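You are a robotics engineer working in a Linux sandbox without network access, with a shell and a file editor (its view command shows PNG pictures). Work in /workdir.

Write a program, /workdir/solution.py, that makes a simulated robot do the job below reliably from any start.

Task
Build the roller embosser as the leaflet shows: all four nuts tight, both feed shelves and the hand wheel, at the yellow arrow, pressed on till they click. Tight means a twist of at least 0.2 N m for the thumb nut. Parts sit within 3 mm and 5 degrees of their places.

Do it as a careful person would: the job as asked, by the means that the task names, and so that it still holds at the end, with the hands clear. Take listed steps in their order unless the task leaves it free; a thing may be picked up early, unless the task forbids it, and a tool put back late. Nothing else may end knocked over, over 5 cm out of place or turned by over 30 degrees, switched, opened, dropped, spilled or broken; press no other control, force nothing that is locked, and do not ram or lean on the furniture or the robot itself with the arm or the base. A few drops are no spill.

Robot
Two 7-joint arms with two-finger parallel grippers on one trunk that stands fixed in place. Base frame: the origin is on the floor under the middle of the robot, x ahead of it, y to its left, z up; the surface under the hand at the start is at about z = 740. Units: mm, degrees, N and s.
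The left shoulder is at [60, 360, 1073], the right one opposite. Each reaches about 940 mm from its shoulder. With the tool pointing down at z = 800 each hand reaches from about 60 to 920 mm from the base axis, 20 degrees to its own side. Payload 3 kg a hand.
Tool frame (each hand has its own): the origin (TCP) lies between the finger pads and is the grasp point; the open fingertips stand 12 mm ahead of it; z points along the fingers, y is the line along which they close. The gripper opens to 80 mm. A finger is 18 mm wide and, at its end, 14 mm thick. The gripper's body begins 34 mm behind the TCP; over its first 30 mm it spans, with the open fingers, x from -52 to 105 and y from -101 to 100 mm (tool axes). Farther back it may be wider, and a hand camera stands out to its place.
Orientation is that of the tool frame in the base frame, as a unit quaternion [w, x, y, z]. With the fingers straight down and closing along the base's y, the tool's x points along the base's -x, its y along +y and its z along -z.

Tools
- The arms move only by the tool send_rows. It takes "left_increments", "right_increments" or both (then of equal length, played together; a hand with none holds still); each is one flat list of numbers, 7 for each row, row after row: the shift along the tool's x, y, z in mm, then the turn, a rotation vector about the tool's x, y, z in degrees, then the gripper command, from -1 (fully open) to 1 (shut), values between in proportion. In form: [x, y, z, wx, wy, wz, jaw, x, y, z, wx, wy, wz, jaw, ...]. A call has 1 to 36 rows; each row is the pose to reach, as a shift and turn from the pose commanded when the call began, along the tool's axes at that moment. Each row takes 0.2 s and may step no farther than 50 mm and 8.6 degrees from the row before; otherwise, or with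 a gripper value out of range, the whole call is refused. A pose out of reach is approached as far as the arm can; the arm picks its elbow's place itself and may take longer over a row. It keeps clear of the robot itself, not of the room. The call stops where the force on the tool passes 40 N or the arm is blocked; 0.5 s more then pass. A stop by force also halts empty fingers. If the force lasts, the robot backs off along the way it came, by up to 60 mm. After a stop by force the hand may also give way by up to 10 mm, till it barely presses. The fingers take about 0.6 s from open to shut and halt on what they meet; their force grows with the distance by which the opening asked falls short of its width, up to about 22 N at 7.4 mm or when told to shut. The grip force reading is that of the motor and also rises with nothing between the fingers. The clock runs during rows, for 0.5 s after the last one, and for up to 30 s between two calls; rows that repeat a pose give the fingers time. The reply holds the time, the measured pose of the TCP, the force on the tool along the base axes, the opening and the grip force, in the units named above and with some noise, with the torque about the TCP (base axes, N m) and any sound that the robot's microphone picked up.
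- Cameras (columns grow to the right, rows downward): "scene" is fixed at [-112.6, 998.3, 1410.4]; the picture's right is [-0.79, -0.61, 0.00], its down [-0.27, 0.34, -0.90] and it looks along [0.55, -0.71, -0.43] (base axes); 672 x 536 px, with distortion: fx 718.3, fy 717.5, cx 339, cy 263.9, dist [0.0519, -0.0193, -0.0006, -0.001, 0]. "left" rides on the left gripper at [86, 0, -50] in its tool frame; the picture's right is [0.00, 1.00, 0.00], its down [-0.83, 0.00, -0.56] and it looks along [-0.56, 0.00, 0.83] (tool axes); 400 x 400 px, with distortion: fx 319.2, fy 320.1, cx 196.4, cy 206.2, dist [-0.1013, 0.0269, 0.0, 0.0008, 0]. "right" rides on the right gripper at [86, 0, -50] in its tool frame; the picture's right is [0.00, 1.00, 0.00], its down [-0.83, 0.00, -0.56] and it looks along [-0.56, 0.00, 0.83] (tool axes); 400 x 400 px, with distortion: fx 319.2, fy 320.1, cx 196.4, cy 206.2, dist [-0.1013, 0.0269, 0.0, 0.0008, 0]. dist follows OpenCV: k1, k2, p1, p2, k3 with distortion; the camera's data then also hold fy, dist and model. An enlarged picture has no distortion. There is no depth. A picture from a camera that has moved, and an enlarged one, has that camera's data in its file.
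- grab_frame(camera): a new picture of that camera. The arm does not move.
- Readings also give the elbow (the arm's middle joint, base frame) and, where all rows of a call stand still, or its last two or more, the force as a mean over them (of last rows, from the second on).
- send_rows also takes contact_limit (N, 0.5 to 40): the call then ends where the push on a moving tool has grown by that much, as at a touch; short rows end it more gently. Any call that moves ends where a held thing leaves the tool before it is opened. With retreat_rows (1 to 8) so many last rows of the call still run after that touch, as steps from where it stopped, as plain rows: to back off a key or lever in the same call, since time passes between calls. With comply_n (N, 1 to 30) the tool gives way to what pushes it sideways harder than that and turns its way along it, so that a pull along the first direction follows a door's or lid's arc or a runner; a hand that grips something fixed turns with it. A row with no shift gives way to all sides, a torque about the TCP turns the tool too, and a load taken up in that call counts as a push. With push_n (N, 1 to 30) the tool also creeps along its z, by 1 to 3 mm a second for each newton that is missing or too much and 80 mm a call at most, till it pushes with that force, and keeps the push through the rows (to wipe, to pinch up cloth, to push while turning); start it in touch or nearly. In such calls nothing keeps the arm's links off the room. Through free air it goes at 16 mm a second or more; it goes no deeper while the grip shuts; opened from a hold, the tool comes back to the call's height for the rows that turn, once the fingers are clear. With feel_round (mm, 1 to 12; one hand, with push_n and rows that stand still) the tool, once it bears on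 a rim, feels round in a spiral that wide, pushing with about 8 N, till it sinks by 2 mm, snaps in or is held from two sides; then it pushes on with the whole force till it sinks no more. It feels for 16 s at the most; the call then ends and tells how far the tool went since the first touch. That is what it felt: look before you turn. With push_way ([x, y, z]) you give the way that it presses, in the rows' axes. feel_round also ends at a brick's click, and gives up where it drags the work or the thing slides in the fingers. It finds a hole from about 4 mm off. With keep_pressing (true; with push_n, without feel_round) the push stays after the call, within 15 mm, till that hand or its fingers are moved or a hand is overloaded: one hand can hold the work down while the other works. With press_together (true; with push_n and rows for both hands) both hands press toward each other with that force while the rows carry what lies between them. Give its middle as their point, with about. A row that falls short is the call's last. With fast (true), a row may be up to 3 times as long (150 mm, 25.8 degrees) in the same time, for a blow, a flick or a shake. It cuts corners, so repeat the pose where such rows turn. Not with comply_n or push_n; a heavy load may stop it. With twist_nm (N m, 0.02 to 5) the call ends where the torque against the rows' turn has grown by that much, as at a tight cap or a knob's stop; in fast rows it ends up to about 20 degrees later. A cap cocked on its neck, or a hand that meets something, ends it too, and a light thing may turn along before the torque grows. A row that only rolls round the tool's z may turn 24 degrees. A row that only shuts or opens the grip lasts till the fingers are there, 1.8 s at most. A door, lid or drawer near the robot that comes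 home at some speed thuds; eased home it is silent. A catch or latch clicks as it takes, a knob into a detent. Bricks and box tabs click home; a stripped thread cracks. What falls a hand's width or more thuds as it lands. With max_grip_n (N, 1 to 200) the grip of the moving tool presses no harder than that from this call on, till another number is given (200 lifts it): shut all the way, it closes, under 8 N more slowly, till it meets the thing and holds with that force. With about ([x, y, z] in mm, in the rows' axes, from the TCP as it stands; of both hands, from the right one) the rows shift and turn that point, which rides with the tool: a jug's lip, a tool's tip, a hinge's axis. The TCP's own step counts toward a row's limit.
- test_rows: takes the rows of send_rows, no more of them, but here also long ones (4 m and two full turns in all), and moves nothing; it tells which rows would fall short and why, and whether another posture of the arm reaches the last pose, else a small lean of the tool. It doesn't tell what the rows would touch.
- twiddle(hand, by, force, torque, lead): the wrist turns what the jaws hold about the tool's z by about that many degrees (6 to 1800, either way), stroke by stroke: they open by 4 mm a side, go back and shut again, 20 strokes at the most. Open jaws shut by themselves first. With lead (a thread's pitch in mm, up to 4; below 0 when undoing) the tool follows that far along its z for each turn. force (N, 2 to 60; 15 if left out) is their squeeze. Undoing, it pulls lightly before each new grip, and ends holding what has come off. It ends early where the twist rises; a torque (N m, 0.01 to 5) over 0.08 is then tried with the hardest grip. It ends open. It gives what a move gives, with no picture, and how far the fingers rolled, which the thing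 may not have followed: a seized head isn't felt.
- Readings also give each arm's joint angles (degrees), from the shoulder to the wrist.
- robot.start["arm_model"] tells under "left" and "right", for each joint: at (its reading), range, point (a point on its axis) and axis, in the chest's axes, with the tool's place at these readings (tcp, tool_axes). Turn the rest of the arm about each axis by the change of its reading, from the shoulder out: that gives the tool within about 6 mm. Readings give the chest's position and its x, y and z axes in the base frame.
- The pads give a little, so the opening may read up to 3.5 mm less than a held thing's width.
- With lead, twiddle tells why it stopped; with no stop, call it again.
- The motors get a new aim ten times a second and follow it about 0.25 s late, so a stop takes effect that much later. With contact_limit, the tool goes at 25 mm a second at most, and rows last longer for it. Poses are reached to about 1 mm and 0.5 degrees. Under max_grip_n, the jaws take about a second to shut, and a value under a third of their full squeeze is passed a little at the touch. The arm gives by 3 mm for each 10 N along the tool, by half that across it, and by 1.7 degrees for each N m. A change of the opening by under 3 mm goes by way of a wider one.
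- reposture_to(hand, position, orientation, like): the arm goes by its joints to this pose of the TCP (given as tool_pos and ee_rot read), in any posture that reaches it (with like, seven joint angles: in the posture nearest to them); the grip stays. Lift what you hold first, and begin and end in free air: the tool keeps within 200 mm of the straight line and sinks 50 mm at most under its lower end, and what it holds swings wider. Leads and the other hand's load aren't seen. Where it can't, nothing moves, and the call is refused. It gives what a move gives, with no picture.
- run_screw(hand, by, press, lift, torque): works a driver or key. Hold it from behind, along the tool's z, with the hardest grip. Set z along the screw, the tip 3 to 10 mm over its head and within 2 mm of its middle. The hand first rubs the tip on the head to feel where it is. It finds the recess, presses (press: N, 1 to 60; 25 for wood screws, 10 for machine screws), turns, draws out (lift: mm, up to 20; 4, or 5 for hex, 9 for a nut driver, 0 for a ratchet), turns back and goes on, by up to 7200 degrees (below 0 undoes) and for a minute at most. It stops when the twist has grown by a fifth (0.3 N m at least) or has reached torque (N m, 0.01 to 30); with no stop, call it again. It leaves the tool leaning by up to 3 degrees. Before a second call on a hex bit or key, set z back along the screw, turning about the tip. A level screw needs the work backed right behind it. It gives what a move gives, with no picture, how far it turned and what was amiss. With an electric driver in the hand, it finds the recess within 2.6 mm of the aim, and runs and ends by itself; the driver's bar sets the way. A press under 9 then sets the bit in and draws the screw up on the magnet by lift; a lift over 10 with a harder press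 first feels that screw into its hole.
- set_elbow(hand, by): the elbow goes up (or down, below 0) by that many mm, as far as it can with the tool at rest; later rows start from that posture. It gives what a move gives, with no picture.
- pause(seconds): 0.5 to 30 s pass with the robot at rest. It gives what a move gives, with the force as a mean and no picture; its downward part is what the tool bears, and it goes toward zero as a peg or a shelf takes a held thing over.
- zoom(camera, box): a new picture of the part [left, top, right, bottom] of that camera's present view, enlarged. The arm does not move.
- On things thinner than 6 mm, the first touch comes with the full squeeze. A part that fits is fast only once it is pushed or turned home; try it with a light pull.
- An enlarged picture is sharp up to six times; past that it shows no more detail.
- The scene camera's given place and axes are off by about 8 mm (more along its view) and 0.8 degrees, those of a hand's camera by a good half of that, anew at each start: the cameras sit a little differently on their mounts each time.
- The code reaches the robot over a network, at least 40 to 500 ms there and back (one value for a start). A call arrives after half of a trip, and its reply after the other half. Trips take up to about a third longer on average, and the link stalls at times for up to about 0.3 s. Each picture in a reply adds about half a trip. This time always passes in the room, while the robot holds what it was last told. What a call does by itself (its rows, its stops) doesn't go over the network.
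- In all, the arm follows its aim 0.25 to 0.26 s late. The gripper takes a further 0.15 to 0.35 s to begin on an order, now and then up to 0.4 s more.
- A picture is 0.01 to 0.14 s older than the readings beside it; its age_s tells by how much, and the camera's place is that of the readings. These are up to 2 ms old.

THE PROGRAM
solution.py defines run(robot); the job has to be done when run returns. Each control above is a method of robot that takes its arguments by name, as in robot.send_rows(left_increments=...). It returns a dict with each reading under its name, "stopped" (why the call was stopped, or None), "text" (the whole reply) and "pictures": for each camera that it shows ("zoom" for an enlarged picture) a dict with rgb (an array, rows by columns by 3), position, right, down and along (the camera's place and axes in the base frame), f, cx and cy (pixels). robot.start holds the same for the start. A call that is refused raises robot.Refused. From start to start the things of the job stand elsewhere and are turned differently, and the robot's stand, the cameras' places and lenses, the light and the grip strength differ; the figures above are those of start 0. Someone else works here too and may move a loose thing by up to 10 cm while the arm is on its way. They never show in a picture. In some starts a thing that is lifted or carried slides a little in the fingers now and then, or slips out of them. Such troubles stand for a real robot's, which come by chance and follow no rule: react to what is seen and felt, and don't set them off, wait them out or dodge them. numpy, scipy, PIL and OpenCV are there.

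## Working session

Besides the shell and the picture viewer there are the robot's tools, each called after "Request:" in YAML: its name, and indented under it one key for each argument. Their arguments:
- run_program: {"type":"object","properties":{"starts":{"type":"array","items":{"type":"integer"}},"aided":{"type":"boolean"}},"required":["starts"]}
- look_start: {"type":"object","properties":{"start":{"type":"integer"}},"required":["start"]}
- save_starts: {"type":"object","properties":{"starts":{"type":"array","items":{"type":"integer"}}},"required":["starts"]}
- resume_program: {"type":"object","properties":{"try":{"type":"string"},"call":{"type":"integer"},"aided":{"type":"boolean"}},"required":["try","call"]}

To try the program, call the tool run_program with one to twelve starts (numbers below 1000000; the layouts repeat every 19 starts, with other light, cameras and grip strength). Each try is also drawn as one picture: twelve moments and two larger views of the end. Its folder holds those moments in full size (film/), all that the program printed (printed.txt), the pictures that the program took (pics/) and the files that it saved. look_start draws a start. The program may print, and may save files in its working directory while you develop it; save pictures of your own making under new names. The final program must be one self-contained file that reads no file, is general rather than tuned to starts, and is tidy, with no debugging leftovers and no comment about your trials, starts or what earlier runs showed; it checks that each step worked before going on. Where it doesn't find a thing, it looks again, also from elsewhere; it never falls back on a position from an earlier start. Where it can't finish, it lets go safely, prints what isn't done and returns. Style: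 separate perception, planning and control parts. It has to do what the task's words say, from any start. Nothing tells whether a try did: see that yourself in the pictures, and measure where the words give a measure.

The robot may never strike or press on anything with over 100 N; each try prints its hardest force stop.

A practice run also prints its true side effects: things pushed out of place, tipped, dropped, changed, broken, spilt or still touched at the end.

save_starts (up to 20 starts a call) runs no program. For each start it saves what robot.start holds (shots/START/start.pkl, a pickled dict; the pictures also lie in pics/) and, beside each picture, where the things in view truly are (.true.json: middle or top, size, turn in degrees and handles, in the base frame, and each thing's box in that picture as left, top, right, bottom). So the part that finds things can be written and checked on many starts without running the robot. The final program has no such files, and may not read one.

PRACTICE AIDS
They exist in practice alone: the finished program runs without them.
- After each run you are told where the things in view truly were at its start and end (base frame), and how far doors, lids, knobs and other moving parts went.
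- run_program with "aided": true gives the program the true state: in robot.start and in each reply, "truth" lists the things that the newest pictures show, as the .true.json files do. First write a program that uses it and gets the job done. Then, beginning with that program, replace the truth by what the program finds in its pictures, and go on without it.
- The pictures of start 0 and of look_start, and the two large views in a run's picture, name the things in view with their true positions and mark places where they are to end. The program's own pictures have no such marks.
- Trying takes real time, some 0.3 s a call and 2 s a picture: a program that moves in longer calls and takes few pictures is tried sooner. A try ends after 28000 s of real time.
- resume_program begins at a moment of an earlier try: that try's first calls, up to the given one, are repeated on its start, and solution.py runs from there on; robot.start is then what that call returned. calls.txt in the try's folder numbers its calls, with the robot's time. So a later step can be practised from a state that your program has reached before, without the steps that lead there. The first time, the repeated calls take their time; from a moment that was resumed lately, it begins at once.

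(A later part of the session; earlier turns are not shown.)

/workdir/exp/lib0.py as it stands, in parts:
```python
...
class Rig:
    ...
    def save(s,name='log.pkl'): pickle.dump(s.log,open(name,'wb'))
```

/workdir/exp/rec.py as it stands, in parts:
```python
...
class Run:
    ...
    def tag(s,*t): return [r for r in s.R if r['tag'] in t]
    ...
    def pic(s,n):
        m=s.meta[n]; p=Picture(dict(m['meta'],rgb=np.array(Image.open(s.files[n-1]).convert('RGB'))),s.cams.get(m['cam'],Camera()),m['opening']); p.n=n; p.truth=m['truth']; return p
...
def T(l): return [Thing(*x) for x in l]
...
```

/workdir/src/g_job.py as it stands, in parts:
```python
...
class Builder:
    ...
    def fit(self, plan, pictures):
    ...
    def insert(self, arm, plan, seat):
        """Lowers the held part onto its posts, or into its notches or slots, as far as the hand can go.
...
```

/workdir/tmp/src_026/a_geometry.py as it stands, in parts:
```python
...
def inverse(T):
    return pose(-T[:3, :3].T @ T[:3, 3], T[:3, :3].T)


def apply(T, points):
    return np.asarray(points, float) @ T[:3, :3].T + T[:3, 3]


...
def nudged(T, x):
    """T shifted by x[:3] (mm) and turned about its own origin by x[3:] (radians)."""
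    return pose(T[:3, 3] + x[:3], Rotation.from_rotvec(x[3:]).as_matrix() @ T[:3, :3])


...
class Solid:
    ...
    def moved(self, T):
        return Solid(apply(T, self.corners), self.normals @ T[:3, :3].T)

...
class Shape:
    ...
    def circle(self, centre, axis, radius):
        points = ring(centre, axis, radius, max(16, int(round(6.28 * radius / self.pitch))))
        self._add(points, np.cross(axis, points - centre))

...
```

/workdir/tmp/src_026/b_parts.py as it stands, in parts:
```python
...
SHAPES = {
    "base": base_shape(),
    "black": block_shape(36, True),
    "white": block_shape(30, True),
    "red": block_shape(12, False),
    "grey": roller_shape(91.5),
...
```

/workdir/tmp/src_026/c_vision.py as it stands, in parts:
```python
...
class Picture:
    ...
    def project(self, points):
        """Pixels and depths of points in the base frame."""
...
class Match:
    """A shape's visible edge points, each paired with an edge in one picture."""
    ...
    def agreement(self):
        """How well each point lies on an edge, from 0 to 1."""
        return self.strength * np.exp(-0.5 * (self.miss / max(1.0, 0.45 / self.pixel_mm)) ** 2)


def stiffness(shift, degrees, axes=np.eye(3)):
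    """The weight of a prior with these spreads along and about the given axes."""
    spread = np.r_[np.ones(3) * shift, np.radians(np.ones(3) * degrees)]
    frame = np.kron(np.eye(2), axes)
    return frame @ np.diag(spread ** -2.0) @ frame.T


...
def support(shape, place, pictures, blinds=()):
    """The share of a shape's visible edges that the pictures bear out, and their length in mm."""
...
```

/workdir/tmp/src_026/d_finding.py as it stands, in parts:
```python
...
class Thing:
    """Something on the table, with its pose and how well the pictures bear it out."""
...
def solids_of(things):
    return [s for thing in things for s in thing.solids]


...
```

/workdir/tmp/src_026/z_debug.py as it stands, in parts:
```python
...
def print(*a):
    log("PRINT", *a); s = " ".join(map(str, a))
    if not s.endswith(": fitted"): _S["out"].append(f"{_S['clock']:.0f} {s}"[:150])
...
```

```bash
cd /workdir; sed -n 340,700p src/g_job.py
```

```text
    def take(self, plan, pictures):
        """Grips and lifts a part. Gives the arm that holds it."""
        arm, thing = self.hands.of(plan.reach), plan.thing
        before = backed(plan.start @ plan.grasp, STANDOFF)
        self.tried.append(plan)
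        arm.opening = plan.opening
        arm.move(*self.hands.way(arm, before))
        arm.arrive(before, stride=15, contact_limit=10)
        place = confirmed(thing, pictures, arm.look(), self.scene.things(without=thing))
        if place is None:
            self.scene.loose.remove(thing)
            arm.go(raised(aloft(arm.aim), 30))
            self.lookout.seek(thing.kind, thing.middle)
            raise Setback("it has been moved")
        plan.start = place @ inverse(thing.place) @ plan.start
        take = plan.start @ plan.grasp
        arm.move(backed(take, STANDOFF))
        touched = arm.go(take, stride=10, rest=1, contact_limit=6)
        if gap(arm.tool, take)[0] > 4:
            arm.go(backed(take, STANDOFF))
            raise Setback("the fingers didn't get down to it")
        too_deep = apply(inverse(take), arm.tool[:3, 3])[2]
        if touched or too_deep > 1:
            arm.go(backed(arm.aim, max(too_deep, 1.0)))
        arm.grip(0)
        if not plan.holds(arm.width):
            arm.grip(plan.opening)
            arm.go(backed(take, STANDOFF))
            raise Setback("the fingers didn't get hold of it")
        plan.grasp = plan.grasp @ pose(apply(inverse(take), arm.tool[:3, 3]) * (1, 0, 1))
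        if self.scene.lies_on_machine(thing):
            self.lookout.base_in_doubt = True
            stuck = all(arm.go(aloft(arm.aim, plan.load), stride=3, contact_limit=9, comply_n=2) for _ in range(3))
        else:
            stuck = arm.push(EZ, 12, 14, stride=4)
        if stuck:
            arm.grip(plan.opening)
            raise Setback("it is stuck")
        self.scene.loose.remove(thing)
        return arm

    def set_down(self, arm, plan, place):
        """Lowers the held part to a pose till it touches, and lets go."""
        tool = place @ plan.grasp
        arm.move(*self.hands.way(arm, tool, plan.load), stride=CARRYING_STRIDE)
        arm.arrive(raised(tool, 34), within=3, stride=15, contact_limit=10)
        if not arm.push(-EZ, 46, 3, stride=3):
            raise Setback("there is nothing under it")
        arm.grip(min(80, plan.width + 9))
        plan.thing.put(place, plan.thing.score)
        self.scene.loose.append(plan.thing)
        arm.go(backed(arm.aim, STANDOFF))

    @contextlib.contextmanager
    def carrying(self, arm, plan):
        """Carries a part off, away from the table's edge at first. Whatever goes wrong
        meanwhile, the part is put down safely, or looked for if it fell."""
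        try:
            try:
                if way := inward_step(self.scene, plan, arm.aim):
                    arm.go(*way, stride=5, contact_limit=5)
                yield
            except (Setback, self.robot.Refused):
                if arm.loaded:
                    self.put_back(arm, plan)
                raise
        except Dropped:
            where, self.lookout.base_in_doubt = arm.tool[:3, 3], True
            arm.park()
            self.lookout.seek(plan.thing.kind, where)
            raise

    def put_back(self, arm, plan):
        for place in (refuge(self.scene, plan), plan.start):
            try:
                return self.set_down(arm, plan, place)
            except Dropped:
                raise
            except (Setback, self.robot.Refused):
                arm.park()

    def set_aside(self, plan, pictures):
        arm = self.take(plan, pictures)
        with self.carrying(arm, plan):
            self.set_down(arm, plan, plan.end)

    # ---- Fitting ----

    def fit(self, plan, pictures):
        kind, scene = plan.thing.kind, self.scene
        seat = inverse(scene.base) @ plan.end
        arm = self.take(plan, pictures)
        self.earlier_clicks, self.lookout.base_in_doubt = self.hands.clicks, True
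        self.seats_tried.add(tuple(seat[:3, 3].round()))
        with self.carrying(arm, plan):
            if kind == "wheel":
                self.slide_on_wheel(arm, plan, seat)
            else:
                self.insert(arm, plan, seat)
        if kind == "nut":
            with contextlib.suppress(Setback, self.robot.Refused):
                self.run_down(arm, seat, THREAD_LENGTH)
        arm.grip(min(80, plan.width + 10))
        arm.arrive(aloft(raised(arm.aim, 20)), within=3)
        self.finish(arm, kind, seat)

    @property
    def clicked(self):
        return self.hands.clicks > self.earlier_clicks

    def finish(self, arm, kind, seat):
        """Presses home what has to click, and counts a part as fitted if it
        shows in its place. For now a nut only has to be on its thread."""
        scene = self.scene
        if kind == "shelf":
            self.press_shelf(arm, seat)
        elif kind == "wheel" and not self.clicked:
            self.press_wheel(seat)
        part = self.lookout.fitted_part(arm, kind, seat)
        if part is not None and kind in ROLLER_BESIDE and 4 < part.middle[2] - TABLE_Z - seat[2, 3] < 14:
            print(f"{NAMES[kind]}: it rests on the roller, which is moved aside")
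            with contextlib.suppress(Setback):
                arm = self.recentre(ROLLER_BESIDE[kind], part)
            part = self.lookout.fitted_part(self.hands.use(arm), kind, seat)
        if part is None:
            self.lookout.seek(kind, apply(scene.base, seat[:3, 3]))
            raise Setback("it doesn't show in its place")
        if not is_seated(part, scene.base @ seat, 3.0 * (self.clicked or kind == "nut"), THREAD_LENGTH * (kind == "nut")):
            scene.loose.append(part)
            raise Setback("it doesn't sit in its place")
        if kind in ("shelf", "wheel") and not self.clicked:
            print(f"{NAMES[kind]}: it is pressed home, but no click was heard")
        scene.fitted.append((kind, inverse(scene.base) @ part.place))
        self.lookout.base_in_doubt = False
        self.tried.clear()

    def line_up(self, arm, plan, place, margin):
        """Brings the held part to a pose in the base's frame, by what the camera shows of both.
        Gives the part's pose in the tool frame."""
        kind, held = plan.load
        goal = self.scene.base @ place @ inverse(held)
        arm.move(*self.hands.way(arm, goal, (kind, held)), stride=CARRYING_STRIDE)
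        arm.arrive(goal, stride=5, contact_limit=8)
        for _ in range(3):
            picture = arm.look()
            seen, score = held_pose(kind, arm.tool @ held, arm.tool, picture, margin)
            if score > CONVINCING:
                held = inverse(arm.tool) @ seen
            if not self.scene.track_base([picture], [Thing(kind, arm.tool @ held)]):
                raise Setback("the base doesn't show where it was")
            goal = self.scene.base @ place @ inverse(held)
            distance, degrees = gap(arm.tool, goal)
            if gap(held, plan.load[1])[1] > 25 or not hand_clear([goal], plan.width, self.scene.things()):
                raise Setback("it has slid too far in the fingers")
            arm.arrive(goal)
            if distance < 3 and degrees < 2.5:
                break
        return held

    def insert(self, arm, plan, seat):
        """Lowers the held part onto its posts, or into its notches or slots, as far as the hand can go.
        One picture tells little about how a shelf or a nut is held, so at first it is trusted less."""
        kind, scene = plan.thing.kind, self.scene
        for margin in (0.27 if kind in ("shelf", "nut") else 0.08, 0.08, 0.4):
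            held = self.line_up(arm, plan, raised(seat, HOVER[kind]), margin)
            seated, above = scene.base @ seat @ inverse(held), arm.aim
            rise = release_height(kind, seated, plan.width + 10, scene.things())
            height, weight = seated[2, 3] + (THREAD_LENGTH - 2 if kind == "nut" else rise - 1), arm.force[2]
            self.lower(arm, height, weight)
            if arm.tool[2, 3] - seated[2, 3] > ENGAGED[kind]:
                arm.feel(-EZ, 8, 4)
                self.lower(arm, height, weight)
            if arm.tool[2, 3] - seated[2, 3] < ENGAGED[kind]:
                for radius in (1.5, 2.5):
                    if kind in SLIDE and arm.tool[2, 3] - height > 3.5:
                        arm.feel(-EZ, 5, radius)
                        self.lower(arm, height, weight)
                if kind in ROLLER_BESIDE:
                    arm.push(np.sign(seat[0, 3]) * scene.base[:3, 0], 3, 2, stride=0.5)
                elif kind in ROLLER_BESIDE.values():
                    self.centre(arm)
                return
            arm.go(raised(arm.aim, above[2, 3] - arm.aim[2, 3]), stride=5)
        raise Setback("it doesn't go on")

    @staticmethod
    def lower(arm, height, weight):
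        """Goes down gently, giving way sideways, till the tool is at a height or gets no further."""
        stalls = 0
        for _ in range(8):
            before = arm.tool[2, 3]
            if before - height < 0.8 or stalls == 2:
                break
            limit = max(10 - (arm.force[2] - weight), 3)
            arm.push(-EZ, min(before - height, 60), limit, stride=3, comply_n=2)
            stalls = stalls + 1 if before - arm.tool[2, 3] < 0.7 else 0

    def centre(self, arm):
        """Feels for both ends of a held roller's play between the blocks, and brings it midway."""
        arm.go(raised(arm.aim, 1.5))
        ends = []
        for sign in (1, -1):
            arm.push(sign * self.scene.base[:3, 0], 7, 4, stride=0.5)
            ends.append(arm.tool)
        arm.arrive(between(*ends, 0.5), within=0.7)

    def recentre(self, kind, block):
        """Centres a fitted roller anew, so that a block drops off its rim. Gives the arm that did it."""
        self.hands.park()
        things = [t for t in self.scene.things() if t.kind != kind] + [block]
        arm = self.hands.come_down(roller_grips(self.hands.reaches, self.scene.base @ pose(SEATS[kind][0]), things), 42)
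        try:
            arm.grip(0)
            self.centre(arm)
        finally:
            arm.grip(42)
        arm.arrive(aloft(arm.aim), within=3)
        return arm

    def run_down(self, arm, seat, rise):
        """Screws a nut down from so far over its seat till it bears, and
        brings the hand back onto the post's axis after each turn."""
        middle = apply(self.scene.base, seat[:3, 3]) + NUT_GRIP * EZ
        for turns in range(int(rise / THREAD_PITCH) + 5):
            if turns or lean_of(arm.tool) > 2:
                if arm.opening == 0:
                    arm.grip(40)
                left = max(0.0, rise - THREAD_PITCH * turns)
                arm.arrive(pose(middle + left * EZ, facing(arm.reach.chart(arm.tool)[6])))
            if arm.twiddle(360, SEATING_TORQUE):
                return
        raise Setback("it doesn't come down on its seat")

    @staticmethod
    def wring(arm, tool, proof):
        """Turns a nut that bears till the fingers slip round its corners, and
        makes sure that it then withstands a twist over the one asked for."""
        arm.grip(42)
        for stroke in range(4):
            if stroke < 2 or arm.strength < WEAK_GRIP:
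                arm.arrive(tool @ pose(R=turn(EZ, -50)))
                arm.twist(100, 20)
        arm.arrive(tool @ pose(R=turn(EZ, -10)))
        if not arm.twist(60, 3, twist_nm=proof):
            raise Setback("it isn't tight yet")

    def tighten(self, seat, proofs):
        """Takes hold of a nut on its post once more, now that all are on, and turns it till it is tight."""
        scene, lookout = self.scene, self.lookout
        self.hands.park()
        lookout.check_base()
        n = min(range(len(scene.fitted)), key=lambda i: gap(scene.fitted[i][1], seat)[0])
        rise = max(0.0, scene.fitted[n][1][2, 3] - seat[2, 3] - 1)
        lookout.base_in_doubt = True
        arm = self.hands.come_down(nut_grips(self.hands.reaches, scene.base @ raised(seat, rise), scene.things()), 42)
        tool = raised(arm.aim, -rise)
        self.run_down(arm, seat, rise)
        self.wring(arm, tool, next(proofs, PROOF_TORQUES[-1]))
        arm.arrive(aloft(raised(arm.aim, 20)), within=3)
        nut = lookout.fitted_part(arm, "nut", seat)
        if nut is not None:
            scene.fitted[n] = "nut", inverse(scene.base) @ nut.place
        if nut is None or not is_seated(nut, scene.base @ seat, 3.0):
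            raise Setback("it doesn't show right down on its post")
        lookout.base_in_doubt = False

    def approach(self, arm, point, way):
        """Brings shut fingertips to just short of a point that they are to press along a direction."""
        return self.hands.come_down(pokes([arm.reach], point, way, self.scene.things()), 0)

    def press_shelf(self, arm, seat):
        for x, force in ((0, 10), (24, 15), (-24, 15), (0, 24)):
            top = apply(self.scene.base, seat[:3, 3] + (x, 4 * np.sign(seat[1, 3]), 20.9))
            self.approach(arm, top, -EZ).push(-EZ, POKE_GAP + 8, force, stride=1.5)
            arm.settle()
            beside_slots = apply(arm.tool, FINGERTIP)[2] - top[2] > ENGAGED["shelf"]
            arm.arrive(aloft(arm.aim), within=3)
            if self.clicked or beside_slots:
                break
        arm.grip(80)

    def slide_on_wheel(self, arm, plan, seat):
        inward = -self.scene.base[:3, 0]
        held = self.line_up(arm, plan, shifted(seat, (24, 0, 40)), 0.08)
        home = self.scene.base @ seat @ inverse(held)
        arm.arrive(shifted(home, -24 * inward), stride=10)
        arm.push(inward, 30, 5, stride=1.5)
        if (home[:3, 3] - arm.tool[:3, 3]) @ inward > 11:
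            arm.feel(inward, 8, 4)
        if (home[:3, 3] - arm.tool[:3, 3]) @ inward > 11:
            arm.go(shifted(home, -24 * inward), stride=5)
            raise Setback("it doesn't go on its stub")
        if not self.clicked:
            arm.push(inward, 12, max(11 + arm.force @ inward, 2), stride=1.0)
            arm.settle()

    def press_wheel(self, seat):
        """Presses the wheel home while the other hand backs the machine at its far end."""
        self.hands.park()
        base, inward = self.scene.base, -self.scene.base[:3, 0]
        pressing, backing = self.hands.arms[::1 if inward[1] < 0 else -1]
        self.approach(backing, apply(base, (-90, 0, 66)), -inward).push(-inward, POKE_GAP + 5, 2, stride=1.0)
        self.approach(pressing, apply(base, seat[:3, 3] + (14, 0, 0)), inward)
        pressing.push(inward, POKE_GAP + 18, 8, stride=1.0)
        for _ in range(5):
            if not self.clicked:
                pressing.push(inward, 8, 5, stride=1.0)
                pressing.settle()
        for arm, way in ((pressing, -inward), (backing, inward)):
            arm.go(shifted(arm.aim, 22 * way), stride=4)
        self.hands.park()

    def let_go(self):
        for arm in self.hands.arms:
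            with contextlib.suppress(Setback, self.robot.Refused):
                if arm.loaded:
                    arm.push(-EZ, arm.tool[2, 3] - TABLE_Z, 4, stride=5)
                    arm.grip(min(80, arm.width + 12))
                arm.park()


def run(robot):
    builder = Builder(robot)
    try:
        builder.build()
        print("The embosser is built.")
    except Exception as reason:
        builder.let_go()
        missing = ", ".join(f"{n} x {NAMES[kind]}" for kind, n in builder.scene.wanted().items())
        print(f"Not finished: {reason}. Still to fit: {missing or 'nothing'}. "
              f"Nuts known to be tight: {builder.tight_nuts} of {KIT['nut']}.")
```

```bash
cd /workdir; cat lg.sh; cat exp/smoke.py; grep -n "doesn't show where" runs/026_start56/log.txt; ls runs | tail -12
```

```text
#!/bin/bash
# lg.sh RUN [grep pattern] [width]
grep -v '^\[[0-9]*\]     ' runs/$1/log.txt | grep -v '\]   test' | grep -E "${2:-.}" | cut -c1-${3:-200}
_persist0 = Builder.persist
def _persist(self, what, step, *a):
    mode = int(abs(self.robot.start["left_tool_pos"][0]) * 10) % 4
    kind = a[0] if step == self.fit_next else None
    try:
        if (mode, kind) in ((0, "white"), (2, "nut")) and len(self.scene.free_seats(kind)) == KIT[kind]:
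            log("X smoke shove", kind); self.hands.park(); thing = self.lookout.choose(kind); self.lookout.inspect(thing)
            self.shove(thing); log("X smoke done", r1(thing.middle))
    except (Setback, self.robot.Refused) as e: log("X smoke", repr(e)); self.hands.park()
    r = _persist0(self, what, step, *a)
    try:
        if mode == 1 and kind == "wheel":
            log("X smoke press"); self.earlier_clicks = self.hands.clicks - 1; self.press_wheel(pose(SEATS["wheel"][0])); log("X smoke done")
    except (Setback, self.robot.Refused) as e: log("X smoke", repr(e)); self.hands.park()
    return r
Builder.persist = _persist
wrap(_G, "inward_step", lambda r, scene, plan, tool: r and log("X inward", plan.thing.kind, r1(r[1][:3, 3] - r[0][:3, 3])))
688:[1468] PRINT thumb nut: the base doesn't show where it was
970:[2292] PRINT hand wheel: the base doesn't show where it was
025_start47
025_start48
025_start50
026_start39
026_start42
026_start44
026_start47
026_start48
026_start49
026_start51
026_start53
026_start56
```

```bash
cd /workdir; sed -n 660,712p runs/026_start56/log.txt | cut -c1-220; echo ......; sed -n 945,1000p runs/026_start56/log.txt | cut -c1-220
```

```text
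[1423]     send r 1  [400.1, -599.6, 1079.8] F [-0.6, -0.9, 0.1] w 35.3  j   
[1426]     send l 14  [527.9, 203.5, 896.5] F [0.4, 0.6, -0.1] w 80.2  j [0, 7, 18, 138, -3, 34, -19]  
[1427]     send l 1  [527.8, 203.6, 896.4] F [-0.2, 0.5, -0.3] w 80.2  j   
[1430]     send l 11  [568.2, 217.7, 896.3] F [0.7, 0.2, 0.0] w 80.2  j [-7, 13, 22, 131, -8, 36, -78]  
[1431]     send l 1  [568.2, 217.7, 896.3] F [-0.2, -0.2, 0.1] w 80.2  j   
[1431] AGAIN nut 2s [92, 93] 0.73 [560.6, 175.2, 756.1] y-119.9 t2.2 d[0.0, -0.2, 0.3][4.5, 7.0, -120.7] TRUE[561.0, 175.0, 756.0] y-69.0 t0
[1431] PLAN 2s nut arm1 w25.5/43.5 lean 2>0 to [484.8, 35.9, 851.8] y-78.2 t0.0 grasp[-0.0, 0.0, 7.0]
[1436]     send l 5  [559.8, 172.6, 893.5] F [-0.4, 0.5, -0.2] w 43.8  j [1, 14, 19, 130, -11, 37, -45]  
[1440]     send l 8 {'contact_limit': 10} [559.6, 172.7, 809.5] F [-0.5, -0.1, -0.5] w 43.8  j [4, 25, 15, 129, -18, 27, -40]  
[1441]     send l 1  [559.7, 172.7, 809.5] F [0.3, -0.6, -0.3] w 43.8  j   
[1442]     send l 3 {'contact_limit': 10} [560.3, 172.9, 807.6] F [0.1, 0.8, 0.4] w 43.8  j [4, 25, 14, 129, -18, 27, -40]  
[1443]     send l 1  [560.3, 172.9, 807.6] F [-0.7, 0.0, -0.6] w 43.8  j   
[1443] CONF 94 [0.1, -0.1, -0.3][-2.1, 0.1, -0.0] TRUE[561.0, 175.0, 756.0] y-69.0 t0
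[1444]     send l 1  [560.9, 174.8, 807.6] F [-0.7, -0.3, 0.3] w 43.8  j   
[1446]     send l 6 {'contact_limit': 6} [561.5, 174.6, 762.4] F [-0.7, 0.8, 0.2] w 43.8  j [4, 32, 13, 127, -19, 21, -40]  
[1448]     send l 1  [561.4, 174.6, 762.4] F [0.5, -0.5, -0.6] w 25.2  j   
[1449]     send l 3 {'contact_limit': 14.0} [561.6, 174.5, 774.1] F [1.1, -0.1, -0.5] w 25.2  j [4, 30, 14, 128, -19, 22, -40]  
[1452]     send l 12  [485.3, 35.3, 893.4] F [0.0, -0.1, -1.7] w 25.2  j [10, 15, 26, 130, -11, 37, -32]  
[1454]     send l 4 {'contact_limit': 8} [485.2, 35.3, 888.1] F [0.0, -0.4, -0.3] w 25.2  j [10, 15, 26, 130, -12, 36, -32]  
[1454]     send l 1  [485.2, 35.3, 888.2] F [0.6, 0.3, 0.1] w 25.2  j   
[1454] HELD nut 95 0.78 [-0.1, -0.1, -0.2][-0.1, -0.1, 0.0] [484.9, 35.9, 881.9] y-78.3 t0.1 TRUE[485.0, 36.0, 882.0] y-72.0 t1
[1454] BASE [95] False 0.41 [0.0, 0.0, 0.0][0.0, 0.0, 0.0] [552.7, -13.7, 740.0] y-18.2 t0.0 TRUE[553.0, -14.0, 800.0] y-18.0 t0
[1457]     send l 8  [561.7, 173.8, 892.7] F [-0.7, 0.6, -0.4] w 25.2  j [-1, 14, 21, 130, -8, 36, -48]  
[1462]     send l 9 {'contact_limit': 10} [561.0, 174.8, 795.5] F [-0.2, 0.5, -1.0] w 25.2  j [1, 27, 17, 129, -19, 25, -41]  
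[1462]     send l 1  [561.0, 174.8, 795.5] F [-0.6, 0.0, -0.4] w 25.2  j   
[1466]     send l 16 {'contact_limit': 3.0} [560.9, 173.5, 762.5] F [0.1, -0.5, 0.9] w 25.1  j [3, 32, 14, 127, -21, 21, -39] STOP row 14: changed 
[1467]     send l 1  [560.9, 173.5, 762.5] F [-0.2, 0.2, -0.5] w 34.1  j   
[1468]     send l 1  [561.8, 175.0, 806.7] F [-0.1, 0.1, -1.1] w 34.1  j   
[1468] PRINT thumb nut: the base doesn't show where it was
[1469]     send l 2  [559.9, 173.9, 889.5] F [-0.2, 0.6, -1.2] w 34.1  j [-3, 14, 23, 130, -10, 35, -47]  
[1473]     send l 13  [398.6, 598.0, 1079.6] F [0.0, 0.6, 0.1] w 34.1  j [-34, -23, 0, 142, 0, 61, -34]  
[1475]     repo l 0  [400.0, 600.1, 1080.0] F [0.3, 0.1, 0.6] w 34.1  j [-27, -23, -7, 141, -3, 61, -32]  
[1475]     send l 1  [400.0, 600.0, 1080.0] F [-0.3, -0.1, 0.4] w 34.1  j   
[1481]     send r 18  [560.1, -2.0, 956.1] F [0.3, 0.0, -0.3] w 80.0  j [13, 29, 27, 96, -18, 73, -7]  
[1481]     send r 1  [560.0, -2.1, 956.1] F [-0.3, -0.9, 0.5] w 80.0  j   
[1486]     send r 21  [538.3, -12.8, 955.4] F [-0.7, 0.2, 0.3] w 80.0  j [-7, 16, 45, 123, -36, 38, -111]  
[1487]     send r 1  [538.3, -12.7, 955.4] F [-0.6, -0.4, 0.0] w 80.0  j   
[1487] BASE [96, 97] True 0.78 [0.4, -0.7, -0.0][0.0, -0.0, 0.1] [553.1, -14.4, 740.0] y-18.1 t0.0 TRUE[553.0, -14.0, 800.0] y-18.0 t0
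[1488]     send r 1  [538.3, -12.7, 955.4] F [0.1, -0.3, -0.4] w 80.0  j   
[1493]     send r 21  [423.4, -502.7, 1062.4] F [0.5, 0.3, 0.0] w 80.0  j [-47, -31, 24, 148, 16, 58, -63]  
[1494]     send r 4  [400.4, -600.2, 1080.0] F [-0.8, -0.4, -0.4] w 80.0  j [-60, -25, 23, 141, 10, 62, -44]  
[1496]     repo r 0  [399.9, -600.1, 1079.8] F [0.2, 0.0, -0.1] w 80.0  j [-27, -23, -7, 141, -3, 61, -32]  
[1497]     send r 1  [399.8, -600.0, 1079.9] F [0.1, 0.7, 0.1] w 80.0  j   
[1501]     send l 12  [481.0, 294.3, 895.8] F [-0.6, -0.1, 0.4] w 79.7  j [-4, -1, 13, 151, 1, 30, -22]  
[1502]     send l 1  [480.9, 294.5, 895.9] F [1.0, -0.1, -0.4] w 79.7  j   
[1504]     send l 11  [520.1, 319.2, 895.7] F [0.3, 0.1, 0.0] w 79.7  j [-6, 3, 11, 144, -1, 32, -84]  
[1505]     send l 1  [520.0, 319.1, 895.7] F [0.1, 0.4, 0.6] w 79.7  j   
[1505] AGAIN nut 2s [98, 99] 0.78 [519.7, 274.3, 756.0] y-149.9 t1.8 d[-0.1, -0.0, 0.7][6.8, 7.3, -145.5] TRUE[520.0, 274.0, 756.0] y171.0 t0
[1505] PLAN 3s nut arm1 w25.5/43.5 lean 2>0 to [485.1, 35.1, 851.8] y101.9 t0.0 grasp[-0.0, 0.0, 7.0]
[1510]     send l 5  [517.4, 273.8, 893.2] F [-0.3, 0.8, -1.0] w 43.4  j [-1, 3, 11, 144, -5, 30, -44]  
[1514]     send l 8 {'contact_limit': 10} [518.9, 274.2, 809.0] F [0.0, -0.9, -0.7] w 43.4  j [0, 17, 8, 143, -13, 18, -38]  
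[1515]     send l 1  [518.9, 274.2, 809.1] F [0.2, -0.4, -0.5] w 43.4  j   
[1516]     send l 3 {'contact_limit': 10} [518.1, 272.9, 808.1] F [0.7, -0.5, 0.2] w 43.4  j [1, 17, 8, 143, -13, 18, -38]  
......
[2246]     send r 1  [466.5, -282.8, 914.4] F [1.6, -0.3, -0.4] w 79.7  j   
[2249]     send r 11  [504.2, -302.5, 914.2] F [-0.2, 0.2, 0.6] w 79.7  j [-1, -1, 9, 147, 0, 34, -85]  
[2250]     send r 1  [504.2, -302.5, 914.3] F [0.1, -0.6, -0.2] w 79.7  j   
[2250] AGAIN wheel 0s [112, 113] 0.64 [502.3, -259.5, 773.8] y-90.2 t0.7 d[0.3, -0.1, -0.1][-0.1, 0.0, 0.3] 
[2250] PLAN 4s wheel arm-1 w54/72 lean 16>15 to [653.8, -49.4, 818.6] y-19.6 t0.0 grasp[0.0, 0.0, 0.0]
[2256]     send r 21  [503.0, -278.0, 897.5] F [-0.6, -0.6, -0.6] w 71.5  j [0, 1, 9, 147, 23, 32, 42]  
[2258]     send r 5  [503.0, -270.8, 893.3] F [0.5, -0.4, -0.3] w 71.5  j [0, 2, 8, 146, 29, 32, 74]  
[2262]     send r 8 {'contact_limit': 10} [502.4, -271.6, 817.3] F [0.0, -0.4, -0.6] w 71.5  j [0, 14, 10, 145, 37, 21, 65]  
[2263]     send r 1  [502.4, -271.6, 817.4] F [-0.6, 0.6, -0.9] w 71.5  j   
[2263] CONF 114 [0.8, -0.1, 0.2][-0.0, -0.1, -0.6] 
[2264]     send r 1  [503.5, -271.4, 817.4] F [0.2, 0.2, -0.2] w 71.5  j   
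[2266]     send r 6 {'contact_limit': 6} [503.7, -259.4, 774.2] F [-0.1, 0.3, -0.8] w 71.5  j [-2, 23, 15, 142, 39, 14, 63]  
[2268]     send r 1  [503.2, -259.0, 774.1] F [-0.8, -0.2, 0.3] w 53.0  j   
[2269]     send r 3 {'contact_limit': 14.0} [503.3, -259.4, 785.8] F [0.1, 0.5, -0.5] w 53.0  j [-2, 20, 15, 143, 39, 15, 63]  
[2274]     send r 18  [676.9, -56.2, 906.0] F [0.3, -0.7, -1.7] w 53.0  j [10, 42, 17, 80, 0, 68, 44]  
[2276]     send r 12 {'contact_limit': 8} [676.9, -56.9, 859.4] F [0.2, 0.2, -0.1] w 53.0  j [11, 46, 16, 81, -1, 64, 44]  
[2277]     send r 1  [676.9, -56.9, 859.5] F [-0.2, 0.1, -0.5] w 53.0  j   
[2277] HELD wheel 115 0.74 [-0.8, 0.7, -1.3][0.0, -0.2, -0.0] [678.7, -56.8, 860.5] y-19.8 t0.2 
[2277] BASE [115] False 0.29 [0.0, 0.0, 0.0][0.0, 0.0, 0.0] [552.4, -13.4, 739.8] y-19.6 t0.0 TRUE[552.0, -13.0, 800.0] y-19.0 t0
[2281]     send r 14  [503.3, -259.7, 905.8] F [0.7, -0.7, -0.4] w 53.0  j [1, 0, 9, 146, 29, 33, 76]  
[2286]     send r 9 {'contact_limit': 10} [504.3, -259.7, 807.5] F [-0.2, 0.2, -0.4] w 53.0  j [0, 16, 11, 144, 38, 19, 66]  
[2286]     send r 1  [504.2, -259.7, 807.5] F [0.1, 0.0, 0.0] w 53.0  j   
[2290]     send r 16 {'contact_limit': 3.0} [503.3, -258.9, 774.0] F [-0.5, -0.5, 0.3] w 53.0  j [-2, 23, 15, 142, 39, 15, 63] STOP row 14: changed 
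[2291]     send r 1  [503.3, -258.9, 774.0] F [-0.4, -0.6, -0.1] w 63.3  j   
[2292]     send r 1  [503.4, -271.7, 817.0] F [0.5, 0.3, -0.5] w 63.3  j   
[2292] PRINT hand wheel: the base doesn't show where it was
[2293]     send r 2  [503.2, -271.6, 892.8] F [1.1, 0.4, -0.5] w 63.3  j [-1, 2, 10, 147, 29, 31, 74]  
[2296]     send r 15  [398.8, -599.0, 1080.4] F [0.8, -0.3, 0.7] w 63.3  j [-11, -25, -21, 141, -10, 62, -26]  
[2298]     repo r 0  [399.9, -599.8, 1079.7] F [-0.2, 0.1, -0.4] w 63.3  j [-26, -23, -7, 141, -3, 61, -32]  
[2298]     send r 1  [399.9, -599.8, 1079.9] F [-0.7, 0.1, -0.4] w 63.3  j   
[2303]     send r 18  [557.9, -2.1, 957.3] F [-0.6, -0.2, 0.3] w 79.8  j [11, 29, 29, 97, -18, 73, -7]  
[2304]     send r 1  [557.8, -2.2, 957.1] F [-0.7, -0.2, 0.1] w 79.8  j   
[2309]     send r 21  [538.7, -11.1, 956.9] F [-0.3, 0.5, 0.8] w 79.8  j [-9, 17, 47, 123, -36, 39, -111]  
[2310]     send r 1  [538.7, -11.1, 956.9] F [0.1, 0.4, 0.2] w 79.8  j   
[2310] BASE [116, 117] True 0.8 [0.1, -0.0, 0.0][-0.0, -0.0, 0.1] [552.5, -13.4, 739.9] y-19.5 t0.0 TRUE[552.0, -13.0, 800.0] y-19.0 t0
[2311]     send r 1  [538.7, -11.1, 956.9] F [-0.1, 0.1, 1.0] w 79.8  j   
[2316]     send r 21  [422.7, -501.3, 1063.9] F [-0.5, 0.9, 0.2] w 79.8  j [-48, -32, 25, 148, 16, 59, -63]  
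[2317]     send r 4  [399.2, -599.1, 1080.5] F [0.4, 0.1, 1.0] w 79.8  j [-59, -25, 22, 141, 11, 62, -44]  
[2319]     repo r 0  [400.4, -599.8, 1080.1] F [0.5, -0.3, 1.4] w 79.8  j [-27, -23, -7, 141, -3, 61, -32]  
[2319]     send r 1  [400.3, -599.9, 1080.2] F [0.3, 0.2, 0.2] w 79.8  j   
[2323]     send r 12  [465.9, -283.7, 912.4] F [-0.5, -0.1, 1.1] w 79.8  j [-3, -6, 14, 153, 2, 33, -24]  
[2324]     send r 1  [466.0, -283.9, 912.4] F [0.4, 0.0, -0.1] w 79.8  j   
[2326]     send r 11  [503.8, -303.0, 914.2] F [-0.2, -1.1, -0.1] w 79.8  j [-1, -1, 9, 147, 0, 34, -85]  
[2327]     send r 1  [503.8, -303.0, 914.3] F [-0.1, 0.1, -0.7] w 79.8  j   
[2327] AGAIN wheel 0s [118, 119] 0.65 [498.7, -259.0, 773.5] y-89.8 t0.7 d[-4.4, 0.6, -0.5][-0.0, 0.1, 1.0] 
[2327] PLAN 6s wheel arm-1 w54/72 lean 22>15 to [653.9, -49.3, 818.7] y-19.5 t0.0 grasp[1.6, 0.0, 5.8]
[2336]     send r 21  [509.1, -278.9, 908.9] F [-0.8, -0.1, 0.4] w 72.2  j [0, 4, 6, 138, 16, 48, 43]  
[2338]     send r 6  [511.2, -272.4, 907.6] F [1.1, -0.3, -0.1] w 72.2  j [1, 6, 4, 135, 20, 53, 83]  
[2342]     send r 8 {'contact_limit': 10} [511.8, -272.3, 821.1] F [-0.7, -0.4, 0.1] w 72.2  j [1, 18, 5, 135, 23, 41, 78]  
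[2343]     send r 1  [511.8, -272.4, 821.1] F [0.1, 0.0, -0.7] w 72.2  j   
[2343] CONF 120 [0.7, -0.2, 0.2][0.2, -0.1, -0.4] 
[2344]     send r 1  [511.8, -272.4, 821.2] F [-0.4, -0.6, -0.6] w 72.2  j   
[2346]     send r 6 {'contact_limit': 6} [500.2, -260.9, 779.7] F [-0.4, 0.0, -0.4] w 72.2  j [0, 23, 8, 135, 25, 35, 77]  
[2348]     send r 1  [500.2, -260.9, 779.4] F [-0.3, 1.5, -0.3] w 52.8  j   
[2349]     send r 3 {'contact_limit': 14.0} [500.8, -261.0, 791.5] F [0.6, -0.5, -0.6] w 52.8  j [0, 22, 8, 136, 24, 37, 78]  
[2354]     send r 18  [676.9, -56.7, 912.4] F [-0.6, -0.7, -0.4] w 52.8  j [11, 41, 16, 80, 0, 69, 44]  
```

```bash
cd /workdir; cat exp/rec.py; sed -n 1000,1012p runs/026_start56/log.txt | cut -c1-200; for r in runs/02[456]_*; do grep -h "BASE \[[0-9]*\] " $r/log.txt | awk -v r=$r '{print r, $4, $5}'; done | awk '$3<0.55' 
```

```text
import sys,pickle,glob,re,functools; sys.path.insert(0,'/workdir/src'); sys.path.insert(0,'/workdir/exp')
from g_job import *
from sheet import sheet
from PIL import Image
class Run:
    def __init__(s,name):
        s.dir=glob.glob(f'/workdir/runs/{name}')[0]; s.R=[]
        with open(s.dir+'/rec.pkl','rb') as f:
            while True:
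                try: s.R.append(pickle.load(f))
                except Exception: break
        s.files=sorted((f for f in glob.glob(s.dir+'/pics/*.png') if not f.split('/')[-1].startswith('000_')),key=lambda f:int(f.split('/')[-1].split('_')[0]))
        s.meta={r['n']:r for r in s.R if r['tag']=='pic'}; s.cams={}
        for r in s.tag('cal')[-1:]:
            for k,(e,c) in r['cams'].items(): s.cams[k]=Camera(); s.cams[k].error,s.cams[k].cast=e,c
    def tag(s,*t): return [r for r in s.R if r['tag'] in t]
    @functools.cache
    def pic(s,n):
        m=s.meta[n]; p=Picture(dict(m['meta'],rgb=np.array(Image.open(s.files[n-1]).convert('RGB'))),s.cams.get(m['cam'],Camera()),m['opening']); p.n=n; p.truth=m['truth']; return p
    def pics(s,r): return [s.pic(n) for n in r['pics']]
def T(l): return [Thing(*x) for x in l]
def crop(p,th,size=130,out=330,blinds=(),text='',dots=True):
    u,d=p.project(th.middle[None]); u=u[0]; r=size/2*p.focal[0]/d[0]; z=out/2/r
    M=np.array([[z,0,out/2-z*u[0]],[0,z,out/2-z*u[1]]]); im=cv2.warpAffine(p.rgb,M,(out,out),flags=cv2.INTER_CUBIC); im=np.clip(im*(170/max(60,np.percentile(im,90))),0,255).astype(np.uint8)
    m=Match(p,th.shape,th.place,.6,blinds)
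    if m.count and dots:
        for q,w in zip(p.project(apply(th.place,m.local))[0],m.agreement()): cv2.circle(im,tuple(int(round(x*8)) for x in M@np.r_[q,1]),7,(0,255,0) if w>.4 else (255,0,0),-1,cv2.LINE_AA,3)
    cv2.putText(im,f'{text}#{p.n} {th.kind} {th.score:.2f} {angle(th.place[:3,2],EZ):.0f}',(3,14),0,.5,(255,255,0),1); return im
def scene_of(run):
    sc=Scene(); sc.base=run.tag('cal')[-1]['base']; f=run.tag('find'); sc.furniture=T(f[0]['found']); sc.loose=T(f[1]['found']); sc.cradles=[t for t in sc.loose if t.kind in('grey','pink','wheel')]; return sc
[2354]     send r 18  [676.9, -56.7, 912.4] F [-0.6, -0.7, -0.4] w 52.8  j [11, 41, 16, 80, 0, 69, 44]  
[2356]     send r 12 {'contact_limit': 8} [677.4, -57.1, 865.1] F [0.1, 0.5, 0.4] w 52.8  j [12, 45, 15, 81, 0, 64, 44]  
[2357]     send r 1  [677.4, -57.1, 865.1] F [-0.3, 0.1, -0.9] w 52.8  j   
[2357] HELD wheel 121 0.73 [-0.7, 0.7, -0.8][-0.0, -0.6, 0.0] [677.0, -56.2, 859.9] y-19.6 t0.9 
[2357] BASE [121] True 0.93 [0.5, 0.8, 0.1][-0.0, -0.0, 0.1] [552.9, -12.7, 740.0] y-19.4 t0.0 TRUE[552.0, -13.0, 800.0] y-19.0 t0
[2359]     send r 3  [677.4, -56.9, 864.7] F [0.8, 0.2, -1.1] w 52.8  j [11, 46, 15, 80, 0, 66, 43]  
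[2359]     send r 1  [677.4, -56.9, 864.6] F [0.6, -0.4, 0.5] w 52.8  j   
[2361]     send r 7  [677.5, -56.8, 824.1] F [-0.1, 0.3, -0.5] w 52.8  j [12, 49, 15, 80, -1, 62, 43]  
[2362]     send r 1  [677.5, -56.9, 824.1] F [0.2, 1.0, -0.9] w 52.8  j   
[2366]     send r 21 {'contact_limit': 5.0} [654.5, -49.1, 824.1] F [-0.1, -0.5, -0.9] w 52.8  j [12, 46, 15, 86, 0, 59, 44] STOP row 19: changed heard: snap
[2368]     send r 1  [654.4, -48.9, 824.3] F [0.3, -0.1, -0.3] w 64.0  j   
[2369]     send r 4  [654.7, -49.7, 893.6] F [0.4, 0.6, -0.1] w 64.0  j [12, 40, 16, 86, 0, 65, 44]  
[2370]     send r 1  [654.7, -49.7, 893.4] F [-0.3, -0.8, 1.0] w 64.0  j   
runs/024_start17 True 0.0
runs/024_start23 True 0.0
runs/024_start23 False 0.11
runs/024_start28 True 0.0
runs/024_start30 True 0.0
runs/024_start33 True 0.0
runs/024_start33 False 0.14
runs/024_start34 True 0.0
runs/024_start34 True 0.0
runs/024_start34 True 0.27
runs/024_start35 True 0.0
runs/024_start35 True 0.0
runs/024_start36 True 0.0
runs/024_start37 True 0.0
runs/024_start37 True 0.53
runs/024_start37 True 0.52
runs/025_start38 True 0.54
runs/025_start38 True 0.0
runs/025_start38 True 0.53
runs/025_start39 True 0.54
runs/025_start40 True 0.0
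runs/025_start41 True 0.0
runs/025_start43 True 0.0
runs/025_start44 True 0.52
runs/025_start44 True 0.0
runs/025_start44 True 0.54
runs/025_start45 True 0.0
runs/025_start45 True 0.54
runs/025_start46 True 0.0
runs/025_start47 True 0.51
runs/025_start47 True 0.0
runs/025_start47 True 0.52
runs/025_start50 True 0.0
runs/025_start50 True 0.0
runs/026_start39 True 0.0
runs/026_start39 True 0.4
runs/026_start39 True 0.54
runs/026_start42 True 0.0
runs/026_start42 True 0.41
runs/026_start42 True 0.46
runs/026_start42 True 0.17
runs/026_start42 True 0.29
runs/026_start44 True 0.0
runs/026_start48 True 0.0
runs/026_start48 True 0.0
runs/026_start48 True 0.54
runs/026_start48 True 0.54
runs/026_start48 True 0.53
runs/026_start48 True 0.28
runs/026_start49 True 0.0
runs/026_start51 True 0.0
runs/026_start51 True 0.5
runs/026_start53 True 0.0
runs/026_start53 True 0.16
runs/026_start53 True 0.26
runs/026_start56 True 0.0
runs/026_start56 False 0.41
runs/026_start56 True 0.45
runs/026_start56 False 0.29
```

```bash
cd /workdir; cat > tmp/b56.py <<'E'
import sys; sys.path.insert(0,'/workdir/exp')
from rec import *
ims=[]
for name,ns in (('026_start56',(95,115,121)),):
    r=Run(name)
    for b in r.tag('base'):
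        if b['pics'][0] in ns:
            p=r.pic(b['pics'][0]); bl=solids_of(T(b['others']))
            th=Thing('base',b['old'])
            im=cv2.resize(p.rgb,None,fx=1.5,fy=1.5,interpolation=cv2.INTER_CUBIC)
            m=Match(p,th.shape,th.place,.6,bl)
            for q,w in zip(p.project(apply(th.place,m.local))[0],m.agreement()): cv2.circle(im,tuple(int(round(x*1.5*8)) for x in q),10,(0,255,0) if w>.4 else (255,0,0),-1,cv2.LINE_AA,3)
            print(p.n, support(th.shape,th.place,[p],bl), m.count, m.share)
            ims.append(im)
Image.fromarray(np.hstack(ims)).save('tmp/v.png')
E
python tmp/b56.py
```

```text
95 (0.41459066088532204, 551.8579358338396) 258 0.3131067961165049
115 (0.2884510211561338, 69.25501522299096) 41 0.07142857142857142
121 (0.3810565290523127, 68.62503912545692) 41 0.07118055555555555
```

View /workdir/tmp/v.png

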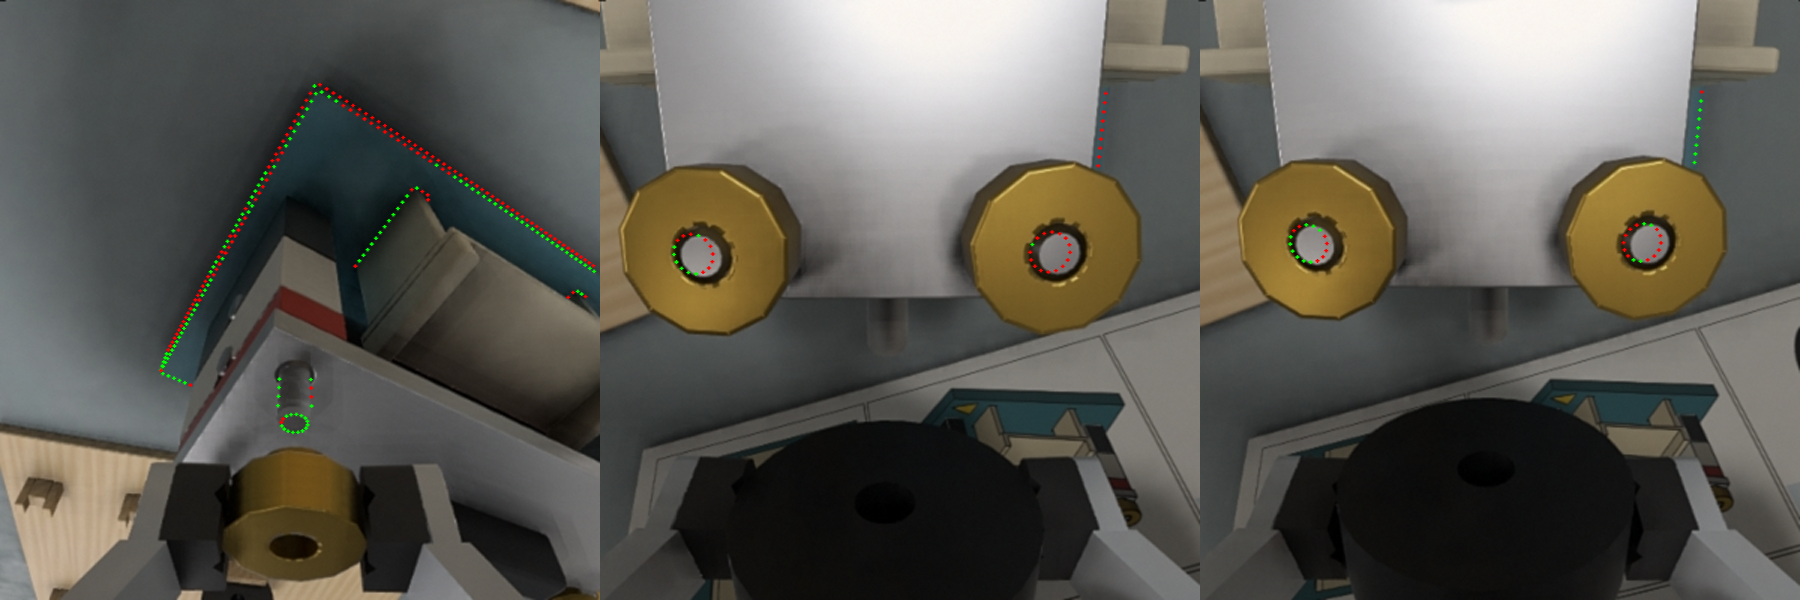

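```bash
cd /workdir; cat > tmp/b57.py <<'E'
import sys; sys.path.insert(0,'/workdir/exp')
from rec import *
rng=np.random.default_rng(0); good=[];bad=[]
prior = stiffness((1.5, 1.5, 0.2), (0.02, 0.02, 0.5))
for name in ('026_start56','026_start42','026_start39'):
    r=Run(name)
    for b in r.tag('base'):
        if len(b['pics'])==1:
            p=r.pic(b['pics'][0]); bl=solids_of(T(b['others']))
            L=support(SHAPES['base'],b['old'],[p],bl)[1]
            if L<60: continue
            good.append((L,fit(SHAPES['base'],b['old'],[p],prior,(3,2,1.2,.8,.5),bl)[1]))
            for _ in range(2):
                a=rng.uniform(0,6.28); d=rng.uniform(10,60)
                B=nudged(b['old'],np.r_[d*np.cos(a),d*np.sin(a),0,0,0,rng.normal()*.1])
                D=B@inverse(b['old']); bl2=[s.moved(D) for s in bl]
                L=support(SHAPES['base'],B,[p],bl2)[1]
                if L>=60: bad.append((L,fit(SHAPES['base'],B,[p],prior,(3,2,1.2,.8,.5),bl2)[1]))
good,bad=np.array(good),np.array(bad)
print(len(good),np.percentile(good[:,1],[0,2,5,25,50]).round(2), np.sort(good[:,0])[:15].round())
print(len(bad),np.percentile(bad[:,1],[50,75,90,95,100]).round(2))
E
python tmp/b57.py
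```

```text
104 [0.22 0.45 0.59 0.7  0.74] [ 63.  69.  69.  72.  85. 118. 119. 127. 130. 133. 134. 134. 136. 137.
 156.]
198 [0.08 0.13 0.18 0.21 0.48]
```

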